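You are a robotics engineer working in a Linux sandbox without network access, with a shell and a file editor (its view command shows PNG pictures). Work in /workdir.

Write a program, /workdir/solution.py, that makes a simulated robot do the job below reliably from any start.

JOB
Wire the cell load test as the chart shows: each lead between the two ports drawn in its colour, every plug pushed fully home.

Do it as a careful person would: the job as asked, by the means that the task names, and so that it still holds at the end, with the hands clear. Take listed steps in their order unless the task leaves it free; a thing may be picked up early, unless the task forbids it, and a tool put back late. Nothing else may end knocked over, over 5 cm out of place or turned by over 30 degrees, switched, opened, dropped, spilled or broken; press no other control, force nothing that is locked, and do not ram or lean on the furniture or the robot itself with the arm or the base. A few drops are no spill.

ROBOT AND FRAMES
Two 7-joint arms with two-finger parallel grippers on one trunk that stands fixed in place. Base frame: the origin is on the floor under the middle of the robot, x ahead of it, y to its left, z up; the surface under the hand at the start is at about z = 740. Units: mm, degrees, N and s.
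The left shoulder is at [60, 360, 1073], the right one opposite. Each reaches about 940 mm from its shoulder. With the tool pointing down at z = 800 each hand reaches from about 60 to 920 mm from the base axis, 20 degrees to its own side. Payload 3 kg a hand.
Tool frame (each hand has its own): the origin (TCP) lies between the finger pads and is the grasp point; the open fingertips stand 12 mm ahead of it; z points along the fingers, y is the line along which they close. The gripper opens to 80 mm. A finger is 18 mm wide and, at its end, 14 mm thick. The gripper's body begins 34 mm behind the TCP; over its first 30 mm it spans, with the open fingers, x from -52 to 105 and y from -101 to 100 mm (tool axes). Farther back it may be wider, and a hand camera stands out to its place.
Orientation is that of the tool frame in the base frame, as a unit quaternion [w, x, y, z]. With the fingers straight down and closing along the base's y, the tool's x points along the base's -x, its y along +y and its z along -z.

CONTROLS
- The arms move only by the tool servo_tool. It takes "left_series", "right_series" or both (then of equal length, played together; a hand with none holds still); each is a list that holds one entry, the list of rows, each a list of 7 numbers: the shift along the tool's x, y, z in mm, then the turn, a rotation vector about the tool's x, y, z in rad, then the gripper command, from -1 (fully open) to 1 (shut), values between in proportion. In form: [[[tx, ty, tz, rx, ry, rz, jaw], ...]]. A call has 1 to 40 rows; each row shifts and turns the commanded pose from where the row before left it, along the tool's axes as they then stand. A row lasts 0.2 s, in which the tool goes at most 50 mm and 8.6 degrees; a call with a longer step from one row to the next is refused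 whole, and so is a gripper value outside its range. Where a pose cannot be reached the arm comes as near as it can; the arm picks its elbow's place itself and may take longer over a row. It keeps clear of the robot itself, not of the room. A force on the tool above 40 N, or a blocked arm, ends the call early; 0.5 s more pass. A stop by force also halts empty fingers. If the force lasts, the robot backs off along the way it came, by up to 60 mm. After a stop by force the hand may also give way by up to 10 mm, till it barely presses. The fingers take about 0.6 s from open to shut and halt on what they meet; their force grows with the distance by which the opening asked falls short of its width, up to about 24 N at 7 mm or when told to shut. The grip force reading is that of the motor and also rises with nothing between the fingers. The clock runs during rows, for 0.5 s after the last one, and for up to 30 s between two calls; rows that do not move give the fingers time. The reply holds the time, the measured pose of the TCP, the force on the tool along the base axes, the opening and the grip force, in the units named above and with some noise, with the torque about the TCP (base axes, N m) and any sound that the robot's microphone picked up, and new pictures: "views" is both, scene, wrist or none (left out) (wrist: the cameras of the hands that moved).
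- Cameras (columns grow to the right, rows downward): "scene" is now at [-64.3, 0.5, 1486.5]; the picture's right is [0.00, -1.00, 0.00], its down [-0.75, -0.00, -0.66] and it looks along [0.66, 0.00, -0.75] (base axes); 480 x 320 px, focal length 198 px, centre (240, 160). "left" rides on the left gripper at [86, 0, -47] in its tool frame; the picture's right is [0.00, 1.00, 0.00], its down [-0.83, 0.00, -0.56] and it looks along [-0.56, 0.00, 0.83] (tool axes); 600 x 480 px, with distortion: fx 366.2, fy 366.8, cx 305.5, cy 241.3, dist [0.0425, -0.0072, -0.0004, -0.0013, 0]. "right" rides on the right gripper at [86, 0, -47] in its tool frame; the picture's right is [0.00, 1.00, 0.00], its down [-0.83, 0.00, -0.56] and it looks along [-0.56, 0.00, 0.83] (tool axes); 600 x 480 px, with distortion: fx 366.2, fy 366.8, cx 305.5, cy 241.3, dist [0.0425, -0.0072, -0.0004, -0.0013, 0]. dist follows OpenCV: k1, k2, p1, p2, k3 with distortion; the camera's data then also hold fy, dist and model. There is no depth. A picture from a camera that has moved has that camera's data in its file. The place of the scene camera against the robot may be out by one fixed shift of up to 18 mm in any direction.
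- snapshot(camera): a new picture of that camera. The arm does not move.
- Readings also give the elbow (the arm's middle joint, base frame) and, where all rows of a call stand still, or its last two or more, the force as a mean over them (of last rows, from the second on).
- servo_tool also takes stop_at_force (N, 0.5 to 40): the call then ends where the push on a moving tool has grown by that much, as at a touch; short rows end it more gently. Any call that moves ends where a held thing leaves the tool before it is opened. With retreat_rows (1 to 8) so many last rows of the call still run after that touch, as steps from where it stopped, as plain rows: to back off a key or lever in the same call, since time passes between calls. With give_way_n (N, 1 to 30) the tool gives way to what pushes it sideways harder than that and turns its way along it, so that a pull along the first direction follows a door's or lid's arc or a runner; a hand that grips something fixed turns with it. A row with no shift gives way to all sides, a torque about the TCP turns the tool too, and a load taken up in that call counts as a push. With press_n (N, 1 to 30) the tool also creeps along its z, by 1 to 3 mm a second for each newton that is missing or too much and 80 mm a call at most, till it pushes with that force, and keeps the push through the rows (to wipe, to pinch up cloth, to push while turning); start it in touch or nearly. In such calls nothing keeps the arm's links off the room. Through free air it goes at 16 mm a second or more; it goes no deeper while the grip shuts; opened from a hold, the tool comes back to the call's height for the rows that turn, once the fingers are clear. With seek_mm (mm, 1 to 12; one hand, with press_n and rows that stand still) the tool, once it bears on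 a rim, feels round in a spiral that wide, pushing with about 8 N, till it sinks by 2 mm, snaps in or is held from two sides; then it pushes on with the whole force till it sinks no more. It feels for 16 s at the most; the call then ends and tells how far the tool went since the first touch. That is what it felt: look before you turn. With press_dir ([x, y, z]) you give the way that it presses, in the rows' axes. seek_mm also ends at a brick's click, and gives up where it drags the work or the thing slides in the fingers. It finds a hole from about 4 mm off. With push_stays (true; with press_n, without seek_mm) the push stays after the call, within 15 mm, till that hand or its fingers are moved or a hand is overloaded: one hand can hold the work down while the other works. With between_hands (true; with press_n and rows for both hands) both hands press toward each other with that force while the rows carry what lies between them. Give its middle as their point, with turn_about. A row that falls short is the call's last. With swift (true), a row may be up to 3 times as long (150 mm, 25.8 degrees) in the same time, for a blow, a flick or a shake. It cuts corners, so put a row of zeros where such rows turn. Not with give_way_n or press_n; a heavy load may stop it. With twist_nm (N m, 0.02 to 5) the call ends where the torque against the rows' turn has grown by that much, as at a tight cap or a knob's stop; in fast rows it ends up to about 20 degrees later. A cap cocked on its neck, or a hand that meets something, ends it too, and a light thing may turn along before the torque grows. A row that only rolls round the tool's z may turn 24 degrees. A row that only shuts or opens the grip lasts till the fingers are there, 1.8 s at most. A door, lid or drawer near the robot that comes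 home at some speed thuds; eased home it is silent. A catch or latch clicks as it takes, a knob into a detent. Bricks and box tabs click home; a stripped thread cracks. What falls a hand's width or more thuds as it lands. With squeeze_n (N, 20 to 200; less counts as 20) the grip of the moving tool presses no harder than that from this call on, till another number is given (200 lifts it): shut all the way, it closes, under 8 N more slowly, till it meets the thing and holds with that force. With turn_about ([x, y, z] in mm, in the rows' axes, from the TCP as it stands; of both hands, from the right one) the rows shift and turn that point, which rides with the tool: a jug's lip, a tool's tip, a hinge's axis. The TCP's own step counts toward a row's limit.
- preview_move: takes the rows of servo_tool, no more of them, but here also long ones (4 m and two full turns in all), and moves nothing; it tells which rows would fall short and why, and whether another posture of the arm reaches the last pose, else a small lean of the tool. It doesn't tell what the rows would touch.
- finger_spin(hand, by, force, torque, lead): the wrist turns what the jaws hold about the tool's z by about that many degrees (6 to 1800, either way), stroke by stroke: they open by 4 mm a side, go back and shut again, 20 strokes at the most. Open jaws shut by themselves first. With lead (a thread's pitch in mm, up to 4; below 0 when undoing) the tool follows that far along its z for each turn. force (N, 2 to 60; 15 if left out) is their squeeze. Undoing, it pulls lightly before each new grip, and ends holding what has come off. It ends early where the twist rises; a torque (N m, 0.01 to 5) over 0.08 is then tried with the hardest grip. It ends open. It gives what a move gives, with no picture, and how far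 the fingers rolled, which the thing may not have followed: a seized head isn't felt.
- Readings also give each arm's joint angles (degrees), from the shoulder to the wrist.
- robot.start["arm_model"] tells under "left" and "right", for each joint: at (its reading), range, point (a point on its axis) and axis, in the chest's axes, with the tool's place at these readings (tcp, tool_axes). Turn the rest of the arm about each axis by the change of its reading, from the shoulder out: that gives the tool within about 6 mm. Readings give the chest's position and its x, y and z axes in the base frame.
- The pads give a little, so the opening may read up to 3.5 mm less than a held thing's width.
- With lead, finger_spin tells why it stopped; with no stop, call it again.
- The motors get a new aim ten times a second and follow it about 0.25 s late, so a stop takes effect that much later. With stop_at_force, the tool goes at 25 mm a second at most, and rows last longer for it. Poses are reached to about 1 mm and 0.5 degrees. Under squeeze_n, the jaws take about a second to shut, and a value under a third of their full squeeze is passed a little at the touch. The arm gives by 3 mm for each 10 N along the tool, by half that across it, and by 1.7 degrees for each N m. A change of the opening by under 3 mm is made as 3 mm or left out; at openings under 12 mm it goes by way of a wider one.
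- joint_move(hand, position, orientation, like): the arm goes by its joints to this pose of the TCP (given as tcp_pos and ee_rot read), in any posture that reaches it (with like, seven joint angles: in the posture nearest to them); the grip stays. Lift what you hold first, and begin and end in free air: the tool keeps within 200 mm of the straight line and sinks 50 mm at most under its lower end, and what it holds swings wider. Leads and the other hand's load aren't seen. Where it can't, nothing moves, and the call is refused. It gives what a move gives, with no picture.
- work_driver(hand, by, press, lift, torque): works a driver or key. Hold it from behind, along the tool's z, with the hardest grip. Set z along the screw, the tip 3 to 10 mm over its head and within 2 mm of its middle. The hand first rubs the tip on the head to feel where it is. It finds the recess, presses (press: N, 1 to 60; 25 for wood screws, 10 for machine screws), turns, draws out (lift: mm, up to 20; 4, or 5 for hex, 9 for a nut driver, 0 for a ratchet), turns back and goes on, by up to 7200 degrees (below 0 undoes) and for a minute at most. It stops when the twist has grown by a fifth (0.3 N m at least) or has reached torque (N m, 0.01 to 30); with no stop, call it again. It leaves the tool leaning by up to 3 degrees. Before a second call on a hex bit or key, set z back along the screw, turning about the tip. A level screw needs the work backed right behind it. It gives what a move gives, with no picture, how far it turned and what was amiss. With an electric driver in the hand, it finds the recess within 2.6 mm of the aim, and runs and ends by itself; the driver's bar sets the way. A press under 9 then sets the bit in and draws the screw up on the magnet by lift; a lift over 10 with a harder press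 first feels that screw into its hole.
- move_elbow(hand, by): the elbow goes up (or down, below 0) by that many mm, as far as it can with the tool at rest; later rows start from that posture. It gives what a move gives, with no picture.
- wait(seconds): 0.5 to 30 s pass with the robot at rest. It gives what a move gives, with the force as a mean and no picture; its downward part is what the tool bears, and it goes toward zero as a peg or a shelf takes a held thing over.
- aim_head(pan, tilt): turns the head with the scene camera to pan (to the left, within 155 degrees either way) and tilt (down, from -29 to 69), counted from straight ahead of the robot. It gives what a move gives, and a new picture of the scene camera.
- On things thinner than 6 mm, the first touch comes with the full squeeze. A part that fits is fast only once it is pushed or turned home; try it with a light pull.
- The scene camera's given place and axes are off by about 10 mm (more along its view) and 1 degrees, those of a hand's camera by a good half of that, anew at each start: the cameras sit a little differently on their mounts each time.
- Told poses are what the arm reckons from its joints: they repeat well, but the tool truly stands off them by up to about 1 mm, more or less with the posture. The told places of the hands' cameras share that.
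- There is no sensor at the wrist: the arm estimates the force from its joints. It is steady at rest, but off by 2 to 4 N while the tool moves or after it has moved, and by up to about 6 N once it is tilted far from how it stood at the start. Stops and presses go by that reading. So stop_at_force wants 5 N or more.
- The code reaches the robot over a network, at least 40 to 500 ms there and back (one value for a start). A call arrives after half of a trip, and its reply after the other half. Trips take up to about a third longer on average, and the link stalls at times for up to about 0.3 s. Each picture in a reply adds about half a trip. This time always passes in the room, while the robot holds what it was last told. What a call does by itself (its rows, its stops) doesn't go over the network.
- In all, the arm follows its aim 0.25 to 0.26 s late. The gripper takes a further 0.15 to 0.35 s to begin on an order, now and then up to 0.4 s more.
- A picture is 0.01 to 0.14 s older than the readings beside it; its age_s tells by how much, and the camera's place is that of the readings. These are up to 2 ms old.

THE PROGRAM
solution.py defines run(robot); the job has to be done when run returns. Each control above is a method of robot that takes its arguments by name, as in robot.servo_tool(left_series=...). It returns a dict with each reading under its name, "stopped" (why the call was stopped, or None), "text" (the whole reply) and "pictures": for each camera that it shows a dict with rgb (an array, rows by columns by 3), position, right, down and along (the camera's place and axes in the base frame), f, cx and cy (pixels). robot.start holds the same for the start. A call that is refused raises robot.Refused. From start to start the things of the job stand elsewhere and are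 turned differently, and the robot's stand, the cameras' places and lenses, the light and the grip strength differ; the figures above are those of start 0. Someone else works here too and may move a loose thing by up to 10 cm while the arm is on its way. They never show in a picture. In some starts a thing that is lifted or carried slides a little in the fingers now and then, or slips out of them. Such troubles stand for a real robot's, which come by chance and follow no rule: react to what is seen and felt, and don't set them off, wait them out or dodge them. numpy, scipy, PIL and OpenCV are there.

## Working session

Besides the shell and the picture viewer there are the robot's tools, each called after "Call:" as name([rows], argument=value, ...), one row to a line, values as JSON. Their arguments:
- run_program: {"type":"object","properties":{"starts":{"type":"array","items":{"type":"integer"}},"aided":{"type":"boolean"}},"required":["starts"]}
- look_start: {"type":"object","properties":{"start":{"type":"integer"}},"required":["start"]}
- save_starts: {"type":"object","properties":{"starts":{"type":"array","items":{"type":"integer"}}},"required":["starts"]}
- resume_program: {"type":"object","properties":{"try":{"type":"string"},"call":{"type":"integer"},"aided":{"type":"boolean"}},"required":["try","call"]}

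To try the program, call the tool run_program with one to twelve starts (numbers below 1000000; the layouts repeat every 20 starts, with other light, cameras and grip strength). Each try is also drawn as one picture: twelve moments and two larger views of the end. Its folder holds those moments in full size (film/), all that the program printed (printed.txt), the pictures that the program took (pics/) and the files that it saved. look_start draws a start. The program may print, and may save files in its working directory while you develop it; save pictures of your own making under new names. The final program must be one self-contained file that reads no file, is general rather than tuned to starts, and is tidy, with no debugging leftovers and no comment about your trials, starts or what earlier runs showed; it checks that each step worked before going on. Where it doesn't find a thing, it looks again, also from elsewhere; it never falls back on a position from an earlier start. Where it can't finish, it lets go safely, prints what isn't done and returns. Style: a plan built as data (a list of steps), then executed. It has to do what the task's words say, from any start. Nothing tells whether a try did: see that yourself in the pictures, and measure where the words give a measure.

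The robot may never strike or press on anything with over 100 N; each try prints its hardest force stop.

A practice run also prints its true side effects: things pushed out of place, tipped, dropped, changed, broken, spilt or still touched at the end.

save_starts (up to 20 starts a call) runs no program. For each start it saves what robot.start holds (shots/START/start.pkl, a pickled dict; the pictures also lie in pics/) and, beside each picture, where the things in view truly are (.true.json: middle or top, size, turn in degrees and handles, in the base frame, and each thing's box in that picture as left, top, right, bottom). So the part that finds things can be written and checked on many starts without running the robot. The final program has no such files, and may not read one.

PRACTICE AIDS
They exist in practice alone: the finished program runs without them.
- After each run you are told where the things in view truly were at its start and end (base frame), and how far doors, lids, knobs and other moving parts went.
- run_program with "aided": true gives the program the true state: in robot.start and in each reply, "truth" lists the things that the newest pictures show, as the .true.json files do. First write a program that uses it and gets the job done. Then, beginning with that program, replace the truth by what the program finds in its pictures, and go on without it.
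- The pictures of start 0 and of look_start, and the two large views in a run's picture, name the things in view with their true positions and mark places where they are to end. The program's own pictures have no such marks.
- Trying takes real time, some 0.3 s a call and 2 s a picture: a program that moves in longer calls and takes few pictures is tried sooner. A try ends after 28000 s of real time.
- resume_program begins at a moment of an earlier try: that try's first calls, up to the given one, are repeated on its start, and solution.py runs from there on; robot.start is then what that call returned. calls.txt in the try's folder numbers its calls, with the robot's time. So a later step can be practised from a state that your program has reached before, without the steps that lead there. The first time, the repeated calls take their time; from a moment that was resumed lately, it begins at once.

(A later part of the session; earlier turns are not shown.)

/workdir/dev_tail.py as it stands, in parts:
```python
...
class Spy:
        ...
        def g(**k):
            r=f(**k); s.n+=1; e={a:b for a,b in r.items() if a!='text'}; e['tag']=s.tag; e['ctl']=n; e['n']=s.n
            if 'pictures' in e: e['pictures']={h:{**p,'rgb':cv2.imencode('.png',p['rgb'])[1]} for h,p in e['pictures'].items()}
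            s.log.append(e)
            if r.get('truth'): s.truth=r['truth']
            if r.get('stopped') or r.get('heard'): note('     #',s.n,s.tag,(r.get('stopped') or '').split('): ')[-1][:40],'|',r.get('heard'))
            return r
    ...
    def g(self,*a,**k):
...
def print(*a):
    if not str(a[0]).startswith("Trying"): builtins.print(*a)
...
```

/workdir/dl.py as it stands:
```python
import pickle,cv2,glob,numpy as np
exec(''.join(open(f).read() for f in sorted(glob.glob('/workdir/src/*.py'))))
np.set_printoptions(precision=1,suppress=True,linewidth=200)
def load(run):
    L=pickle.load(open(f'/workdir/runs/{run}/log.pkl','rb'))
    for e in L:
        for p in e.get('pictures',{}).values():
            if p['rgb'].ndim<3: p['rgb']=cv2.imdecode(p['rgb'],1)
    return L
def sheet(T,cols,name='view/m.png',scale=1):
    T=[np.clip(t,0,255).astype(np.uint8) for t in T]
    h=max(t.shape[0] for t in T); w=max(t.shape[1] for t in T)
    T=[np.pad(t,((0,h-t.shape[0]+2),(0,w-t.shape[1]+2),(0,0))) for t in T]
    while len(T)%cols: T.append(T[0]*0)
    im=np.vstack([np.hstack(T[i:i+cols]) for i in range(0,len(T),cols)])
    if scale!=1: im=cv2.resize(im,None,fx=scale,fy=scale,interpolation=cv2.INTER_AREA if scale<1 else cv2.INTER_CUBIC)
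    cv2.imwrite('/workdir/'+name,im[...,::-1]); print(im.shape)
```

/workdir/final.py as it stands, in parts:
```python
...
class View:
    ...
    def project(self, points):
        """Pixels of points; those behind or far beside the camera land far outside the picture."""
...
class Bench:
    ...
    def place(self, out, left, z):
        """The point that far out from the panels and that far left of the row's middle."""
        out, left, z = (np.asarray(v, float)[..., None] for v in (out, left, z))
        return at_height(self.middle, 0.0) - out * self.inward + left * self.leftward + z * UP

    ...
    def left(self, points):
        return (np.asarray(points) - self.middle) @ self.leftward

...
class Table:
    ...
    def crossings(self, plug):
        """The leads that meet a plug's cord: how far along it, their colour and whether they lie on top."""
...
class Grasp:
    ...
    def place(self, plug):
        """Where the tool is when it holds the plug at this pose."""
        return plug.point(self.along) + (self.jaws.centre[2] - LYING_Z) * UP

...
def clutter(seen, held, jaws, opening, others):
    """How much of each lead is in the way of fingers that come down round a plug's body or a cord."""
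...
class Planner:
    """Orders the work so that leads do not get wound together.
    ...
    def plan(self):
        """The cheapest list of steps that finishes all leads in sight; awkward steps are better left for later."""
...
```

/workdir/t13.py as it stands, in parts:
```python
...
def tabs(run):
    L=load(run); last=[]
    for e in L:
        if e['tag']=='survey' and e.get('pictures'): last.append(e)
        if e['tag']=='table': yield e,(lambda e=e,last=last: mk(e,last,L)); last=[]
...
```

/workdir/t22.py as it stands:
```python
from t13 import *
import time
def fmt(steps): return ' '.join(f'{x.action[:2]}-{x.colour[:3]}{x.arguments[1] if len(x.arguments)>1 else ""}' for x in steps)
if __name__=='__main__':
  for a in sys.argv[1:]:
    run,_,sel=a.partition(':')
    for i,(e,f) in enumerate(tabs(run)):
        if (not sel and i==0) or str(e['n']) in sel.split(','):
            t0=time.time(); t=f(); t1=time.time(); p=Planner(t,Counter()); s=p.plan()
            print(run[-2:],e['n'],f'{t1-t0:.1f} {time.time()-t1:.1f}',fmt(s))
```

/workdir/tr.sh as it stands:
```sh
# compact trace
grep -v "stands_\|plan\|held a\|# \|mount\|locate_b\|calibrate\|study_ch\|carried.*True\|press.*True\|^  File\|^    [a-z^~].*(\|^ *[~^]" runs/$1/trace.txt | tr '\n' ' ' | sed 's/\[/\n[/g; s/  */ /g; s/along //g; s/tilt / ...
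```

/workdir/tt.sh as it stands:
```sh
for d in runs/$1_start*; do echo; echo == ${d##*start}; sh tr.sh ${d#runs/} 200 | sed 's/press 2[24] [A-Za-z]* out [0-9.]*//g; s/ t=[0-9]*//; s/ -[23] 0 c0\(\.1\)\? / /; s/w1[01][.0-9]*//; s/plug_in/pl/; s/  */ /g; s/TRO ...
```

View /workdir/view/m.png

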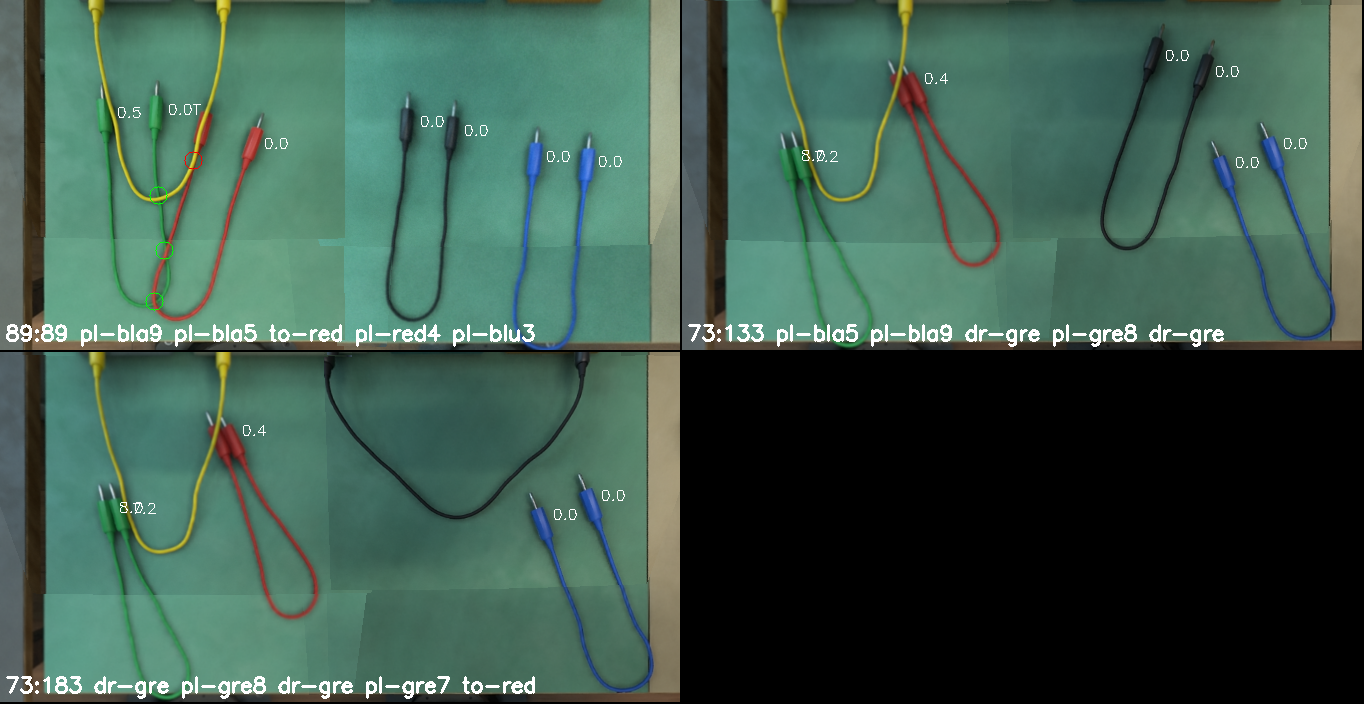

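Call:
run_program(starts=[180,181,182,183,186,188,191,193,196,198,199,229])

```text
start 180: the program ran to its end; ended at 740 s after 258 calls; force stops 0; side effects: none; picture: runs/043_start180/film.png
truly, at the start (base frame, mm): yellow test lead middle [491.0, -36.0, 743.0]; yellow test plug middle [598.0, 27.0, 746.0], turned -72.0 degrees; yellow test plug middle [614.0, -23.0, 746.0], turned -72.0 degrees; blue test lead middle [412.0, -198.0, 743.0]; blue test plug middle [530.0, -154.0, 746.0], turned -84.0 degrees; blue test plug middle [532.0, -207.0, 746.0], turned -76.0 degrees; red test lead middle [526.0, 98.0, 743.0]; red test plug middle [644.0, 133.0, 746.0], turned -86.0 degrees; red test plug middle [648.0, 81.0, 746.0], turned -86.0 degrees; green test lead middle [479.0, 206.0, 743.0]; green test plug middle [585.0, 269.0, 746.0], turned -71.0 degrees; green test plug middle [602.0, 219.0, 746.0], turned -71.0 degrees; black test lead middle [488.0, -167.0, 743.0]; black test plug middle [596.0, -108.0, 746.0], turned -73.0 degrees; black test plug middle [611.0, -157.0, 746.0], turned -73.0 degrees; orange director element middle [537.0, -356.0, 753.0], turned -87.0 degrees
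truly, at the end (base frame, mm): yellow test lead middle [603.0, 202.0, 753.0]; yellow test plug middle [718.0, 130.0, 766.0], turned -90.0 degrees; blue test lead middle [613.0, 145.0, 752.0]; blue test plug middle [718.0, 90.0, 766.0], turned -90.0 degrees; red test lead middle [601.0, -9.0, 752.0]; red test plug middle [718.0, 50.0, 766.0], turned -90.0 degrees; red test plug middle [718.0, -66.0, 766.0], turned -90.0 degrees; green test lead middle [600.0, -143.0, 752.0]; green test plug middle [718.0, -106.0, 766.0], turned -90.0 degrees; green test plug middle [719.0, -182.0, 766.0], turned -90.0 degrees; black test lead middle [616.0, -105.0, 753.0]; black test plug middle [718.0, 10.0, 766.0], turned -90.0 degrees; black test plug middle [719.0, -222.0, 766.0], turned -90.0 degrees; green director element middle [537.0, -417.0, 753.0], turned -94.0 degrees; black dipole element middle [537.0, -478.0, 757.0], turned -88.0 degrees; orange director element middle [537.0, -356.0, 753.0], turned -87.0 degrees
All ten plugs are home as the chart shows.

start 181: the program ran to its end; ended at 906 s after 271 calls; force stops 0; side effects: none; picture: runs/043_start181/film.png
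truly, at the start (base frame, mm): yellow test lead middle [578.0, -130.0, 743.0]; yellow test plug middle [687.0, -71.0, 746.0], turned -74.0 degrees; yellow test plug middle [701.0, -120.0, 746.0], turned -74.0 degrees; blue test lead middle [424.0, -228.0, 739.0]; blue test plug middle [544.0, -201.0, 746.0], turned -89.0 degrees; blue test plug middle [545.0, -253.0, 746.0], turned -89.0 degrees; red test lead middle [583.0, 41.0, 744.0]; red test plug middle [705.0, 23.0, 746.0], turned -113.0 degrees; red test plug middle [685.0, -26.0, 746.0], turned -104.0 degrees; green test lead middle [574.0, 59.0, 744.0]; green test plug middle [674.0, 130.0, 746.0], turned -69.0 degrees; green test plug middle [695.0, 83.0, 746.0], turned -67.0 degrees; black test lead middle [614.0, -270.0, 743.0]; black test plug middle [729.0, -239.0, 746.0], turned -87.0 degrees; black test plug middle [731.0, -290.0, 746.0], turned -87.0 degrees; orange director element middle [587.0, -456.0, 753.0], turned -87.0 degrees
truly, at the end (base frame, mm): yellow test lead middle [652.0, 99.0, 752.0]; yellow test plug middle [768.0, 146.0, 766.0], turned -90.0 degrees; yellow test plug middle [768.0, 30.0, 766.0], turned -90.0 degrees; blue test lead middle [651.0, 51.0, 753.0]; blue test plug middle [768.0, 106.0, 766.0], turned -90.0 degrees; blue test plug middle [768.0, -10.0, 766.0], turned -90.0 degrees; red test lead middle [651.0, -106.0, 752.0]; red test plug middle [768.0, -50.0, 766.0], turned -90.0 degrees; red test plug middle [768.0, -166.0, 766.0], turned -90.0 degrees; green test lead middle [650.0, -247.0, 752.0]; green test plug middle [769.0, -206.0, 766.0], turned -90.0 degrees; green test plug middle [769.0, -282.0, 766.0], turned -90.0 degrees; black test lead middle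 [666.0, -204.0, 751.0]; black test plug middle [769.0, -90.0, 766.0], turned -90.0 degrees; black test plug middle [769.0, -322.0, 766.0], turned -90.0 degrees; orange director element middle [587.0, -456.0, 753.0], turned -87.0 degrees
All ten plugs are home as the chart shows.

start 182: the program ran to its end; ended at 747 s after 260 calls; force stops 0; side effects: none; picture: runs/043_start182/film.png
truly, at the start (base frame, mm): yellow test lead middle [516.0, -21.0, 743.0]; yellow test plug middle [637.0, 1.0, 746.0], turned -92.0 degrees; yellow test plug middle [636.0, -50.0, 746.0], turned -91.0 degrees; blue test lead middle [438.0, -76.0, 741.0]; blue test plug middle [561.0, -60.0, 746.0], turned -88.0 degrees; blue test plug middle [555.0, -111.0, 746.0], turned -96.0 degrees; red test lead middle [562.0, 63.0, 743.0]; red test plug middle [681.0, 94.0, 746.0], turned -87.0 degrees; red test plug middle [683.0, 42.0, 746.0], turned -87.0 degrees; green test lead middle [567.0, 305.0, 743.0]; green test plug middle [683.0, 264.0, 746.0], turned -122.0 degrees; green test plug middle [656.0, 220.0, 746.0], turned -122.0 degrees; black test lead middle [582.0, -92.0, 742.0]; black test plug middle [706.0, -64.0, 746.0], turned -111.0 degrees; black test plug middle [687.0, -113.0, 746.0], turned -111.0 degrees; orange director element middle [587.0, -356.0, 753.0], turned -87.0 degrees
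truly, at the end (base frame, mm): yellow test lead middle [651.0, 189.0, 752.0]; yellow test plug middle [768.0, 130.0, 766.0], turned -90.0 degrees; blue test lead middle [651.0, 151.0, 753.0]; blue test plug middle [768.0, 90.0, 766.0], turned -90.0 degrees; red test lead middle [651.0, -7.0, 753.0]; red test plug middle [768.0, 50.0, 766.0], turned -90.0 degrees; red test plug middle [768.0, -66.0, 766.0], turned -90.0 degrees; green test lead middle [660.0, -136.0, 755.0]; green test plug middle [768.0, -106.0, 766.0], turned -90.0 degrees; green test plug middle [769.0, -182.0, 766.0], turned -90.0 degrees; black test lead middle [669.0, -116.0, 752.0]; black test plug middle [768.0, 10.0, 766.0], turned -90.0 degrees; black test plug middle [769.0, -222.0, 766.0], turned -90.0 degrees; aerial boom middle [485.0, -566.0, 747.0], turned -90.0 degrees; green director element middle [587.0, -417.0, 753.0], turned -94.0 degrees; black dipole element middle [587.0, -478.0, 757.0], turned -88.0 degrees
All ten plugs are home as the chart shows.

start 183: the program ran to its end; ended at 787 s after 260 calls; force stops 0; side effects: none; picture: runs/043_start183/film.png
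truly, at the start (base frame, mm): yellow test lead middle [520.0, -44.0, 743.0]; yellow test plug middle [637.0, -3.0, 746.0], turned -83.0 degrees; yellow test plug middle [642.0, -54.0, 746.0], turned -83.0 degrees; blue test lead middle [436.0, -187.0, 743.0]; blue test plug middle [558.0, -167.0, 746.0], turned -93.0 degrees; blue test plug middle [555.0, -219.0, 746.0], turned -93.0 degrees; red test lead middle [466.0, 62.0, 744.0]; red test plug middle [583.0, 98.0, 746.0], turned -82.0 degrees; red test plug middle [589.0, 46.0, 746.0], turned -86.0 degrees; green test lead middle [496.0, 121.0, 743.0]; green test plug middle [595.0, 194.0, 746.0], turned -65.0 degrees; green test plug middle [617.0, 146.0, 746.0], turned -69.0 degrees; black test lead middle [548.0, -98.0, 743.0]; black test plug middle [670.0, -104.0, 746.0], turned -101.0 degrees; black test plug middle [658.0, -154.0, 746.0], turned -106.0 degrees; orange director element middle [537.0, -406.0, 753.0], turned -87.0 degrees
truly, at the end (base frame, mm): yellow test lead middle [611.0, 147.0, 760.0]; yellow test plug middle [718.0, 196.0, 766.0], turned -10.0 degrees; yellow test plug middle [718.0, 80.0, 766.0], turned -90.0 degrees; blue test lead middle [613.0, 94.0, 752.0]; blue test plug middle [718.0, 40.0, 766.0], turned -90.0 degrees; blue test plug middle [718.0, 156.0, 766.0], turned -90.0 degrees; red test lead middle [601.0, -59.0, 753.0]; red test plug middle [718.0, 0.0, 766.0], turned -90.0 degrees; red test plug middle [718.0, -116.0, 766.0], turned -90.0 degrees; green test lead middle [600.0, -190.0, 752.0]; green test plug middle [718.0, -156.0, 766.0], turned -90.0 degrees; green test plug middle [718.0, -232.0, 766.0], turned -90.0 degrees; black test lead middle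 [615.0, -158.0, 752.0]; black test plug middle [718.0, -40.0, 766.0], turned -89.0 degrees; black test plug middle [718.0, -272.0, 766.0], turned -90.0 degrees; orange director element middle [537.0, -406.0, 753.0], turned -87.0 degrees
All ten plugs are home as the chart shows.

start 186: the program ran to its end; ended at 955 s after 340 calls; force stops 0; side effects: none; picture: runs/043_start186/film.png
truly, at the start (base frame, mm): yellow test lead middle [460.0, -127.0, 743.0]; yellow test plug middle [582.0, -137.0, 746.0], turned -105.0 degrees; yellow test plug middle [569.0, -187.0, 746.0], turned -105.0 degrees; blue test lead middle [466.0, -406.0, 743.0]; blue test plug middle [577.0, -353.0, 746.0], turned -77.0 degrees; blue test plug middle [589.0, -404.0, 746.0], turned -77.0 degrees; red test lead middle [496.0, -94.0, 743.0]; red test plug middle [600.0, -30.0, 746.0], turned -72.0 degrees; red test plug middle [619.0, -79.0, 746.0], turned -71.0 degrees; green test lead middle [477.0, 35.0, 743.0]; green test plug middle [593.0, 76.0, 746.0], turned -82.0 degrees; green test plug middle [600.0, 25.0, 746.0], turned -82.0 degrees; black test lead middle [418.0, -202.0, 743.0]; black test plug middle [537.0, -235.0, 746.0], turned -118.0 degrees; black test plug middle [512.0, -281.0, 746.0], turned -118.0 degrees; orange director element middle [487.0, -506.0, 753.0], turned -87.0 degrees
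truly, at the end (base frame, mm): yellow test lead middle [605.0, -28.0, 754.0]; yellow test plug middle [668.0, 96.0, 766.0], turned -89.0 degrees; yellow test plug middle [668.0, -20.0, 766.0], turned -90.0 degrees; blue test lead middle [563.0, -4.0, 752.0]; blue test plug middle [669.0, -60.0, 766.0], turned -90.0 degrees; blue test plug middle [668.0, 56.0, 766.0], turned -90.0 degrees; red test lead middle [591.0, -119.0, 758.0]; red test plug middle [669.0, -100.0, 766.0], turned 101.0 degrees; red test plug middle [668.0, -216.0, 766.0], turned 90.0 degrees; green test lead middle [550.0, -294.0, 751.0]; green test plug middle [669.0, -256.0, 766.0], turned -90.0 degrees; green test plug middle [669.0, -332.0, 766.0], turned -90.0 degrees; black test lead middle [567.0, -255.0, 750.0]; black test plug middle [668.0, -140.0, 766.0], turned -90.0 degrees; black test plug middle [669.0, -372.0, 766.0], turned -90.0 degrees; orange director element middle [487.0, -506.0, 753.0], turned -87.0 degrees
All ten plugs are home as the chart shows.

start 188: the program ran to its end; ended at 827 s after 275 calls; force stops 0; side effects: none; picture: runs/043_start188/film.png
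truly, at the start (base frame, mm): yellow test lead middle [604.0, -16.0, 745.0]; yellow test plug middle [716.0, 34.0, 746.0], turned -78.0 degrees; yellow test plug middle [726.0, -17.0, 746.0], turned -78.0 degrees; blue test lead middle [551.0, -290.0, 743.0]; blue test plug middle [648.0, -213.0, 746.0], turned -64.0 degrees; blue test plug middle [670.0, -260.0, 746.0], turned -64.0 degrees; red test lead middle [519.0, 90.0, 743.0]; red test plug middle [630.0, 145.0, 746.0], turned -76.0 degrees; red test plug middle [641.0, 94.0, 746.0], turned -76.0 degrees; green test lead middle [538.0, 195.0, 743.0]; green test plug middle [654.0, 237.0, 746.0], turned -82.0 degrees; green test plug middle [661.0, 185.0, 746.0], turned -82.0 degrees; black test lead middle [454.0, 30.0, 742.0]; black test plug middle [572.0, -5.0, 746.0], turned -98.0 degrees; orange director element middle [587.0, -356.0, 753.0], turned -87.0 degrees; dipole lid middle [692.0, -355.0, 746.0], turned -82.0 degrees
truly, at the end (base frame, mm): yellow test lead middle [672.0, 177.0, 755.0]; yellow test plug middle [768.0, 130.0, 766.0], turned -90.0 degrees; blue test lead middle [652.0, 143.0, 752.0]; blue test plug middle [768.0, 90.0, 766.0], turned -90.0 degrees; red test lead middle [651.0, -11.0, 752.0]; red test plug middle [768.0, 50.0, 766.0], turned -90.0 degrees; red test plug middle [769.0, -66.0, 766.0], turned -90.0 degrees; green test lead middle [650.0, -146.0, 751.0]; green test plug middle [769.0, -106.0, 766.0], turned -90.0 degrees; green test plug middle [769.0, -182.0, 766.0], turned -90.0 degrees; black test lead middle [665.0, -105.0, 755.0]; black test plug middle [768.0, 10.0, 766.0], turned -90.0 degrees; black test plug middle [769.0, -222.0, 766.0], turned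 -90.0 degrees; aerial boom middle [485.0, -566.0, 747.0], turned -90.0 degrees; green director element middle [587.0, -417.0, 753.0], turned -94.0 degrees; black dipole element middle [587.0, -478.0, 757.0], turned -88.0 degrees
All ten plugs are home as the chart shows.

start 191: the program ran to its end; ended at 1304 s after 417 calls; force stops 1, the hardest at 41 N; side effects: none; picture: runs/043_start191/film.png
truly, at the start (base frame, mm): yellow test lead middle [532.0, -145.0, 743.0]; yellow test plug middle [651.0, -122.0, 746.0], turned -97.0 degrees; yellow test plug middle [654.0, -173.0, 746.0], turned -89.0 degrees; blue test lead middle [562.0, -401.0, 743.0]; blue test plug middle [684.0, -390.0, 746.0], turned -97.0 degrees; blue test plug middle [678.0, -441.0, 746.0], turned -97.0 degrees; red test lead middle [524.0, -39.0, 744.0]; red test plug middle [646.0, -32.0, 746.0], turned -98.0 degrees; red test plug middle [639.0, -83.0, 746.0], turned -99.0 degrees; green test lead middle [593.0, -37.0, 743.0]; green test plug middle [716.0, -30.0, 746.0], turned -100.0 degrees; green test plug middle [707.0, -82.0, 746.0], turned -100.0 degrees; black test lead middle [502.0, -167.0, 743.0]; black test plug middle [615.0, -219.0, 746.0], turned -130.0 degrees; black test plug middle [581.0, -259.0, 746.0], turned -121.0 degrees; orange director element middle [587.0, -506.0, 753.0], turned -87.0 degrees
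truly, at the end (base frame, mm): yellow test lead middle [666.0, 14.0, 754.0]; yellow test plug middle [768.0, 96.0, 766.0], turned -90.0 degrees; yellow test plug middle [768.0, -20.0, 766.0], turned 90.0 degrees; blue test lead middle [662.0, -6.0, 754.0]; blue test plug middle [768.0, -60.0, 766.0], turned -90.0 degrees; blue test plug middle [768.0, 56.0, 766.0], turned -90.0 degrees; red test lead middle [651.0, -157.0, 753.0]; red test plug middle [769.0, -100.0, 766.0], turned -90.0 degrees; red test plug middle [769.0, -216.0, 766.0], turned -90.0 degrees; green test lead middle [651.0, -300.0, 750.0]; green test plug middle [769.0, -256.0, 766.0], turned -90.0 degrees; green test plug middle [769.0, -332.0, 766.0], turned -90.0 degrees; black test lead middle [755.0, -268.0, 765.0]; black test plug middle [769.0, -372.0, 766.0], turned 95.0 degrees; black test plug middle [769.0, -140.0, 766.0], turned 130.0 degrees; orange director element middle [587.0, -506.0, 753.0], turned -87.0 degrees
All ten plugs are home as the chart shows.

start 193: the program ran to its end; ended at 731 s after 262 calls; force stops 0; side effects: none; picture: runs/043_start193/film.png
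truly, at the start (base frame, mm): yellow test lead middle [497.0, -71.0, 743.0]; yellow test plug middle [618.0, -46.0, 746.0], turned -91.0 degrees; yellow test plug middle [618.0, -98.0, 746.0], turned -91.0 degrees; blue test lead middle [408.0, -305.0, 743.0]; blue test plug middle [511.0, -238.0, 746.0], turned -69.0 degrees; blue test plug middle [529.0, -286.0, 746.0], turned -69.0 degrees; red test lead middle [491.0, 16.0, 743.0]; red test plug middle [602.0, 69.0, 746.0], turned -77.0 degrees; red test plug middle [614.0, 18.0, 746.0], turned -77.0 degrees; green test lead middle [408.0, 142.0, 743.0]; green test plug middle [519.0, 195.0, 746.0], turned -77.0 degrees; green test plug middle [531.0, 144.0, 746.0], turned -77.0 degrees; black test lead middle [503.0, -160.0, 743.0]; black test plug middle [626.0, -173.0, 746.0], turned -108.0 degrees; black test plug middle [610.0, -223.0, 746.0], turned -108.0 degrees; orange director element middle [487.0, -406.0, 753.0], turned -87.0 degrees
truly, at the end (base frame, mm): yellow test lead middle [551.0, 134.0, 751.0]; yellow test plug middle [668.0, 196.0, 766.0], turned -90.0 degrees; yellow test plug middle [668.0, 80.0, 766.0], turned -90.0 degrees; blue test lead middle [563.0, 94.0, 754.0]; blue test plug middle [668.0, 40.0, 766.0], turned -90.0 degrees; blue test plug middle [668.0, 156.0, 766.0], turned -90.0 degrees; red test lead middle [551.0, -59.0, 751.0]; red test plug middle [668.0, 0.0, 766.0], turned -90.0 degrees; red test plug middle [669.0, -116.0, 766.0], turned -90.0 degrees; green test lead middle [550.0, -194.0, 752.0]; green test plug middle [669.0, -156.0, 766.0], turned -90.0 degrees; green test plug middle [669.0, -232.0, 766.0], turned -90.0 degrees; black test lead middle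 [566.0, -156.0, 752.0]; black test plug middle [668.0, -40.0, 766.0], turned -90.0 degrees; black test plug middle [669.0, -272.0, 766.0], turned -90.0 degrees; orange director element middle [487.0, -406.0, 753.0], turned -87.0 degrees
All ten plugs are home as the chart shows.

start 196: the program ran to its end; ended at 1100 s after 328 calls; force stops 0; side effects: none; picture: runs/043_start196/film.png
truly, at the start (base frame, mm): yellow test lead middle [463.0, -21.0, 743.0]; yellow test plug middle [573.0, 35.0, 746.0], turned -76.0 degrees; yellow test plug middle [586.0, -16.0, 746.0], turned -77.0 degrees; blue test lead middle [376.0, -252.0, 743.0]; blue test plug middle [470.0, -174.0, 746.0], turned -62.0 degrees; blue test plug middle [495.0, -220.0, 746.0], turned -62.0 degrees; red test lead middle [423.0, 126.0, 743.0]; red test plug middle [545.0, 145.0, 746.0], turned -94.0 degrees; red test plug middle [541.0, 93.0, 746.0], turned -94.0 degrees; green test lead middle [497.0, 217.0, 743.0]; green test plug middle [613.0, 260.0, 746.0], turned -82.0 degrees; green test plug middle [620.0, 209.0, 746.0], turned -82.0 degrees; black test lead middle [420.0, -74.0, 743.0]; black test plug middle [542.0, -63.0, 746.0], turned -97.0 degrees; black test plug middle [537.0, -115.0, 746.0], turned -98.0 degrees; dipole lid middle [592.0, -355.0, 746.0], turned -82.0 degrees
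truly, at the end (base frame, mm): yellow test lead middle [555.0, 170.0, 756.0]; yellow test plug middle [668.0, 130.0, 766.0], turned -90.0 degrees; blue test lead middle [563.0, 146.0, 752.0]; blue test plug middle [668.0, 90.0, 766.0], turned -90.0 degrees; red test lead middle [551.0, -7.0, 752.0]; red test plug middle [668.0, 50.0, 766.0], turned -90.0 degrees; red test plug middle [668.0, -66.0, 766.0], turned -90.0 degrees; green test lead middle [550.0, -147.0, 752.0]; green test plug middle [669.0, -106.0, 766.0], turned -90.0 degrees; green test plug middle [669.0, -182.0, 766.0], turned -90.0 degrees; black test lead middle [565.0, -108.0, 752.0]; black test plug middle [668.0, 10.0, 766.0], turned -89.0 degrees; black test plug middle [669.0, -222.0, 766.0], turned -90.0 degrees; green director element middle [487.0, -417.0, 753.0], turned -94.0 degrees; black dipole element middle [487.0, -478.0, 757.0], turned -88.0 degrees; orange director element middle [487.0, -356.0, 753.0], turned -87.0 degrees
All ten plugs are home as the chart shows.

start 198: the program ran to its end; ended at 766 s after 277 calls; force stops 0; side effects: none; picture: runs/043_start198/film.png
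truly, at the start (base frame, mm): yellow test lead middle [426.0, -63.0, 744.0]; yellow test plug middle [544.0, -74.0, 746.0], turned -108.0 degrees; yellow test plug middle [538.0, -120.0, 746.0], turned -107.0 degrees; blue test lead middle [431.0, -337.0, 743.0]; blue test plug middle [541.0, -283.0, 746.0], turned -76.0 degrees; blue test plug middle [554.0, -333.0, 746.0], turned -76.0 degrees; red test lead middle [473.0, -6.0, 744.0]; red test plug middle [589.0, 36.0, 746.0], turned -81.0 degrees; red test plug middle [596.0, -16.0, 746.0], turned -85.0 degrees; green test lead middle [418.0, 152.0, 743.0]; black test lead middle [430.0, -228.0, 743.0]; black test plug middle [535.0, -164.0, 746.0], turned -71.0 degrees; black test plug middle [552.0, -213.0, 746.0], turned -71.0 degrees; orange director element middle [487.0, -456.0, 753.0], turned -87.0 degrees; green director element middle [487.0, -517.0, 753.0], turned -94.0 degrees; dipole lid middle [592.0, -455.0, 746.0], turned -82.0 degrees
truly, at the end (base frame, mm): yellow test lead middle [555.0, 78.0, 764.0]; yellow test plug middle [668.0, 30.0, 766.0], turned 90.0 degrees; yellow test plug middle [668.0, 146.0, 766.0], turned -90.0 degrees; blue test lead middle [561.0, 51.0, 751.0]; blue test plug middle [668.0, -10.0, 766.0], turned -90.0 degrees; blue test plug middle [668.0, 106.0, 766.0], turned -90.0 degrees; red test lead middle [551.0, -115.0, 755.0]; red test plug middle [669.0, -166.0, 766.0], turned 90.0 degrees; red test plug middle [668.0, -50.0, 766.0], turned 91.0 degrees; green test lead middle [550.0, -243.0, 752.0]; green test plug middle [669.0, -206.0, 766.0], turned -90.0 degrees; green test plug middle [669.0, -282.0, 766.0], turned -90.0 degrees; black test lead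 middle [566.0, -206.0, 752.0]; black test plug middle [669.0, -90.0, 766.0], turned -90.0 degrees; black test plug middle [669.0, -322.0, 766.0], turned -90.0 degrees; orange director element middle [487.0, -456.0, 753.0], turned -87.0 degrees
All ten plugs are home as the chart shows.

start 199: the program ran to its end; ended at 886 s after 303 calls; force stops 0; side effects: none; picture: runs/043_start199/film.png
truly, at the start (base frame, mm): yellow test lead middle [520.0, -13.0, 743.0]; yellow test plug middle [636.0, -20.0, 746.0], turned -108.0 degrees; yellow test plug middle [635.0, -72.0, 746.0], turned -107.0 degrees; blue test lead middle [559.0, -330.0, 743.0]; blue test plug middle [648.0, -244.0, 746.0], turned -58.0 degrees; blue test plug middle [675.0, -288.0, 746.0], turned -58.0 degrees; red test lead middle [556.0, 46.0, 744.0]; red test plug middle [682.0, 73.0, 746.0], turned -88.0 degrees; red test plug middle [671.0, 21.0, 746.0], turned -91.0 degrees; green test lead middle [585.0, 154.0, 743.0]; green test plug middle [687.0, 224.0, 746.0], turned -68.0 degrees; green test plug middle [707.0, 175.0, 746.0], turned -68.0 degrees; black test lead middle [577.0, -90.0, 743.0]; black test plug middle [699.0, -118.0, 746.0], turned -121.0 degrees; black test plug middle [672.0, -163.0, 746.0], turned -121.0 degrees; orange director element middle [587.0, -406.0, 753.0], turned -87.0 degrees
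truly, at the end (base frame, mm): yellow test lead middle [683.0, 96.0, 755.0]; yellow test plug middle [768.0, 80.0, 766.0], turned 107.0 degrees; yellow test plug middle [768.0, 196.0, 766.0], turned -90.0 degrees; blue test lead middle [663.0, 102.0, 754.0]; blue test plug middle [768.0, 40.0, 766.0], turned -90.0 degrees; blue test plug middle [768.0, 156.0, 766.0], turned -91.0 degrees; red test lead middle [682.0, -25.0, 759.0]; red test plug middle [768.0, 0.0, 766.0], turned 89.0 degrees; red test plug middle [769.0, -116.0, 766.0], turned 90.0 degrees; green test lead middle [650.0, -197.0, 753.0]; green test plug middle [769.0, -232.0, 766.0], turned 90.0 degrees; green test plug middle [769.0, -156.0, 766.0], turned 90.0 degrees; black test lead middle [666.0, -158.0, 751.0]; black test plug middle [768.0, -40.0, 766.0], turned -90.0 degrees; black test plug middle [768.0, -272.0, 766.0], turned -90.0 degrees; orange director element middle [587.0, -406.0, 753.0], turned -87.0 degrees
All ten plugs are home as the chart shows.

start 229: the program ran to its end; ended at 961 s after 310 calls; force stops 0; side effects: none; picture: runs/043_start229/film.png
truly, at the start (base frame, mm): yellow test lead middle [511.0, 55.0, 743.0]; yellow test plug middle [632.0, 70.0, 746.0], turned -92.0 degrees; yellow test plug middle [631.0, 18.0, 746.0], turned -93.0 degrees; blue test lead middle [402.0, -146.0, 743.0]; blue test plug middle [525.0, -133.0, 746.0], turned -96.0 degrees; blue test plug middle [519.0, -185.0, 746.0], turned -96.0 degrees; red test lead middle [430.0, 206.0, 744.0]; red test plug middle [553.0, 196.0, 746.0], turned -104.0 degrees; red test plug middle [538.0, 147.0, 746.0], turned -109.0 degrees; green test lead middle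 [448.0, 264.0, 743.0]; green test plug middle [566.0, 297.0, 746.0], turned -86.0 degrees; green test plug middle [569.0, 245.0, 746.0], turned -93.0 degrees; black test lead middle [435.0, -15.0, 743.0]; black test plug middle [558.0, -5.0, 746.0], turned -94.0 degrees; black test plug middle [550.0, -50.0, 746.0], turned -96.0 degrees; orange director element middle [487.0, -306.0, 753.0], turned -87.0 degrees
truly, at the end (base frame, mm): yellow test lead middle [553.0, 222.0, 753.0]; yellow test plug middle [668.0, 180.0, 766.0], turned -89.0 degrees; blue test lead middle [564.0, 190.0, 754.0]; blue test plug middle [668.0, 140.0, 766.0], turned -90.0 degrees; red test lead middle [551.0, 38.0, 753.0]; red test plug middle [668.0, 100.0, 766.0], turned -90.0 degrees; red test plug middle [668.0, -16.0, 766.0], turned -90.0 degrees; green test lead middle [550.0, -92.0, 752.0]; green test plug middle [668.0, -56.0, 766.0], turned -90.0 degrees; green test plug middle [668.0, -132.0, 766.0], turned -90.0 degrees; black test lead middle [566.0, -56.0, 752.0]; black test plug middle [668.0, 60.0, 766.0], turned -90.0 degrees; black test plug middle [668.0, -172.0, 766.0], turned -90.0 degrees; black dipole element middle [487.0, -429.0, 757.0], turned -88.0 degrees; purple director element middle [487.0, -490.0, 753.0], turned -92.0 degrees; green director element middle [487.0, -367.0, 753.0], turned -94.0 degrees
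All ten plugs are home as the chart shows.
```

```bash
cd /workdir; sh tt.sh 043 | grep -A1 "== 191" | cut -c1-1800; for r in 031_start91 035_start111; do sh tt.sh ${r%%_*} | grep -A1 "== ${r##*start}$" | cut -c1-900; done; grep -B6 -A3 "passed its" runs/043_start191/trace.txt | cut -c1-120; python3 vt.py 043_start191 0 12
```

```text
== 191
 [47] pl yellow(133,17,-8) 0 l  [64] shift yellow(127,-42,-38) 2 r 11 0 c0.1  [78] pl yellow(127,187,-48) 2 r 2 0 c0 back59 press 30 False out 10.6 press 30 False out 10 !! the yellow plug did not snap into C [106] pl yellow(122,220,-34) 2 r -3 0 c0.5  [128] pl black(204,10,-99) 5 r  [145] tow black(16,-2,0)  [160] pl black(236,110,55) 5 r back32  [178] pl black(247,-170,-180) 9 r  [195] draw red(121,91,-9)  [208] pl red(183,109,-9) 4 r -3 0 c0.5 back6  [226] pl red(165,14,-61) 6 r press 30 False out 13.9  [245] push_home 6  [257] draw green(72,109,-1)  [270] pl green(142,68,-5) 8 !! in way  [281] pl green(145,64,-6) 8 r -3 0 c0.7  [298] pl green(172,98,67) 7 !! in way  [309] pl green(172,98,67) 7 !! in way  [320] draw green(172,98,67)  [333] draw green(184,71,70)  [346] pl green(204,-65,74) 7 r back15  [364] pl blue(99,-251,-8) 3 r  [381] pl blue(103,-237,-76) 1 r -3 12 c0  [414] withdraw real 762  
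== 91
 [47] pl yellow(133,17,-7) 0 l  [64] shift yellow(128,-41,-37) 2 r 11 0 c0.2  [78] pl yellow(121,179,33) 2 r  [99] pl black(222,60,-46) 5 r -3 0 c0.3 press 30 False out 17.5 !! the black plug did not snap into CELL OUT-  [125] draw red(136,109,-6)  [138] pl red(170,64,-19) 6 r -3 0 c0.5 back59  [156] pl red(186,103,90) 4 r back18  [174] pl black(309,22,-129) 5 r  [193] draw black(201,181,171)  [206] pl black(147,80,-174) 9 r 2 0 c1.1 press 30 False out 10.2 press 30 False out 11.6 !! the black plug did not snap into LOAD  [233] pl black(131,-172,-31) 9 r  [250] pl green(78,56,7) 8 r -10 0 c0.6  [267] pl green(56,75,54) 7 r -3 0 roll-7 c0  [284] pl blue(100,-251,-7) 3 r  [301] pl blue(103,-234,-75) 1 r -3 12 c0 real 608  
== 111
 [47] pl yellow(133,16,-7) 0 l  [64] shift yellow(127,-42,-38) 2 r 11 0 c0  [78] pl yellow(64,182,53) 2 r -3 0 roll-7 c0  [99] pl black(217,45,-3) 5 r -3 0 c0.3 back39 press 30 False out 24.4 press 30 False out 26 !! the black plug did not snap into CELL [127] pl black(124,-50,-25) 5 r  [144] pl black(198,-54,-127) 9 r  [161] unlink 9  [184] pl black(237,101,73) 5 r back34  [202] pl black(253,-139,-109) 9 r  [219] draw red(144,85,-21) !! in way  [230] draw red(143,85,-21)  [243] pl red(174,60,-13) 6 r -3 0 c0.5  [260] pl red(190,100,-20) 4 r -3 0 c0.2 back9  [278] draw green(71,108,-10)  [291] pl green(166,78,-10) 8 r back21  [309] pl green(176,104,79) 7 r -3 0 c0.3  [326] pl blue(99,-251,-8) 3 r  [343] pl blue(102,-237,-77) 1 r -3 12 c0 real 669  
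[78 t=182] plug_in yellow(127,187,-48) 2
    grasp r along 2.0 tilt 0.0  clutter 0.0  w11.5 back59
    carried (42,117,-0) True
     # 88 plug_in the force on the tool changed by as much | None
     # 89 press it sank and bears again, or is held from | None
    press 24.0 False out 22.2
     # 90 press the force on the tool passed its limit a | None
    press 30.0 False out 10.6
     # 94 plug_in the force on the tool changed by as much | None
     # 95 press it sank and bears again, or is held from | None
23
(1056, 1516, 3)
```

View /workdir/view/m.png

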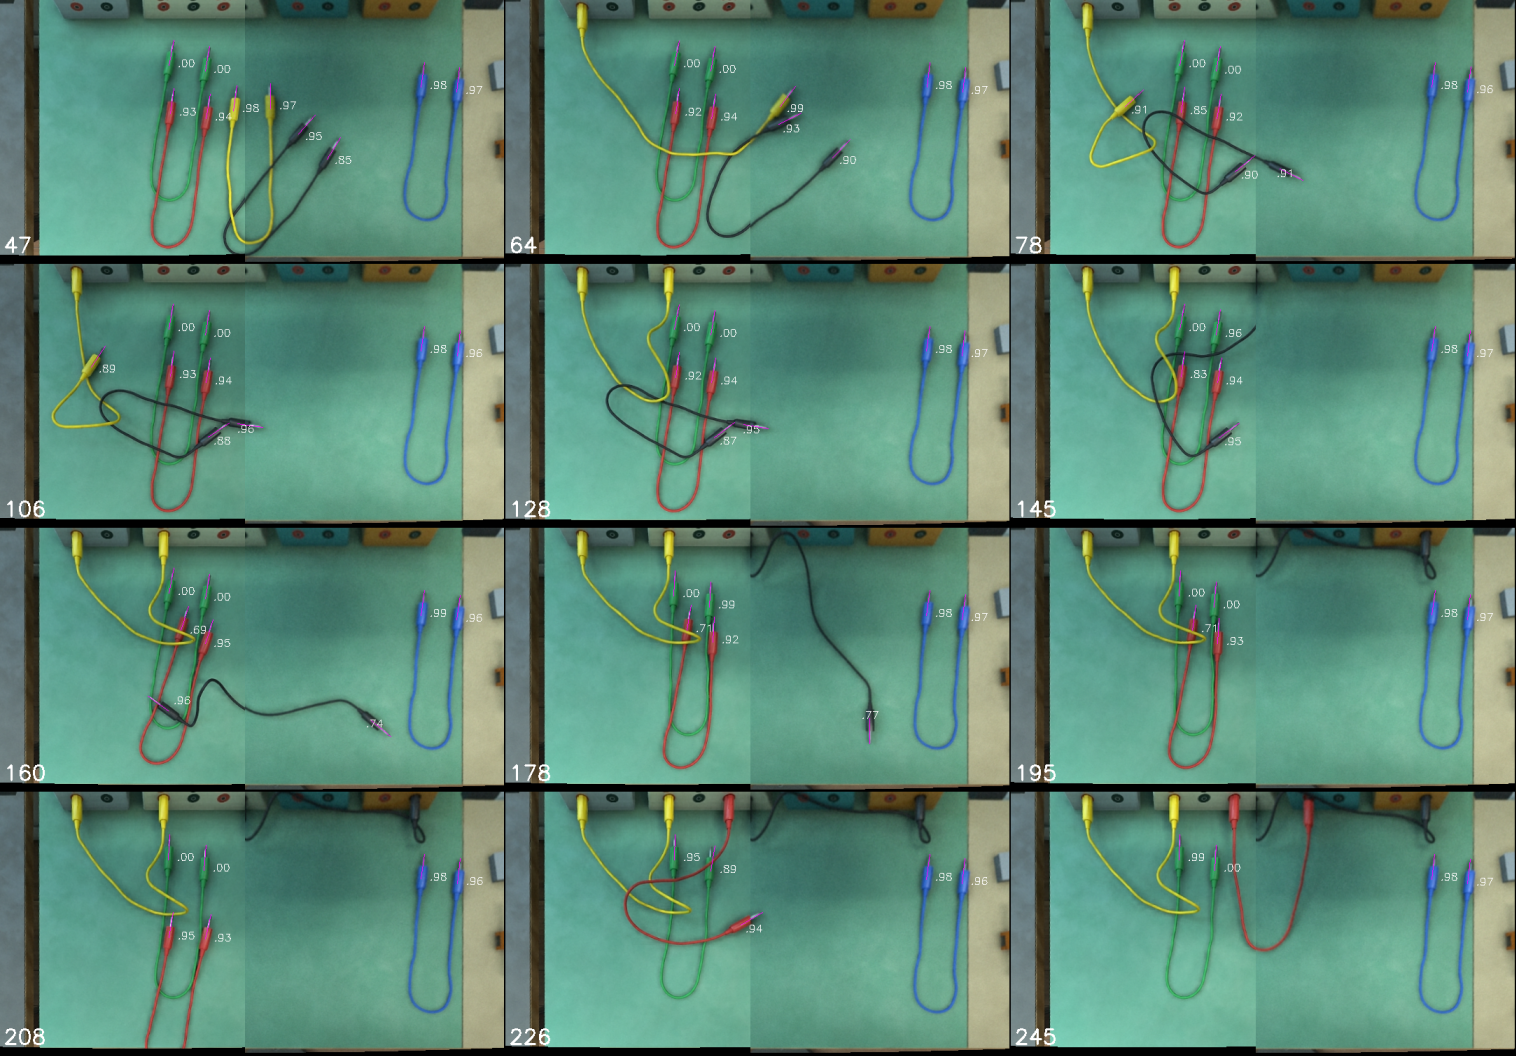

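```bash
cd /workdir && cat > t53.py <<'E'
from t22 import *
T=[]
for a in sys.argv[1:]:
    run,_,sel=a.partition(':')
    for i,(e,f) in enumerate(tabs(run)):
        if str(e['n']) in sel.split(','):
            t=f(); p=Planner(t,Counter()); print(run,e['n'],fmt(p.plan()))
            for plug,cr in p.crossings.items():
                if plug.colour in('yellow','black'): print('  ',plug.colour,round(float(t.bench.left(plug.centre))),[(int(a),b,bool(c)) for a,b,c in cr], round(min([g.clutter.sum() for g in p.grasps[plug]],default=9),1))
            for sc in t.scenes[1:2]:
                c=sc.view.project(t.bench.place(230,-40,743)).astype(int); x,y=np.clip(c[0],110,490),np.clip(c[1],150,330)
                T.append(cv2.resize(sc.view.rgb[y-150:y+150,x-110:x+110],None,fx=2.2,fy=2.2,interpolation=cv2.INTER_CUBIC)[::-1,::-1].copy())
sheet(T,3,scale=1)
E
python3 t53.py 043_start191:47,64 041_start171:64
```

```text
043_start191 47 pl-yel0 pl-yel2 pl-red6 pl-red4 pl-bla5 pl-bla9 dr-gre pl-gre8 pl-gre7 pl-blu3 pl-blu1
   yellow 17 [] 0.0
   yellow -36 [] 0.0
   black -76 [(29, 'yellow', False), (38, 'yellow', False), (126, 'yellow', True), (240, 'yellow', False)] 0.0
   black -117 [(119, 'yellow', False), (227, 'yellow', True), (315, 'yellow', False), (321, 'yellow', False)] 0.0
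043_start191 64 sh-yel2 pl-yel2 pl-bla5 pl-bla9 pl-red6 pl-red4 dr-gre pl-gre8 pl-gre7 pl-blu3 pl-blu1
   yellow -42 [(119, 'green', False), (174, 'green', False), (33, 'black', True)] 0.0
   black -40 [(1, 'yellow', False), (52, 'yellow', True)] 2.7
   black -117 [(302, 'yellow', True), (345, 'yellow', False)] 0.0
041_start171 64 sh-yel2 pl-yel2 pl-bla5 pl-bla9 pl-red6 pl-red4 dr-gre pl-gre8 pl-gre7 pl-blu3 pl-blu1
   yellow -41 [(3, 'black', False), (22, 'black', False), (29, 'black', True)] 0.3
   black -40 [(51, 'yellow', True)] 2.8
   black -115 [(302, 'yellow', True)] 0.0
(662, 1458, 3)
```

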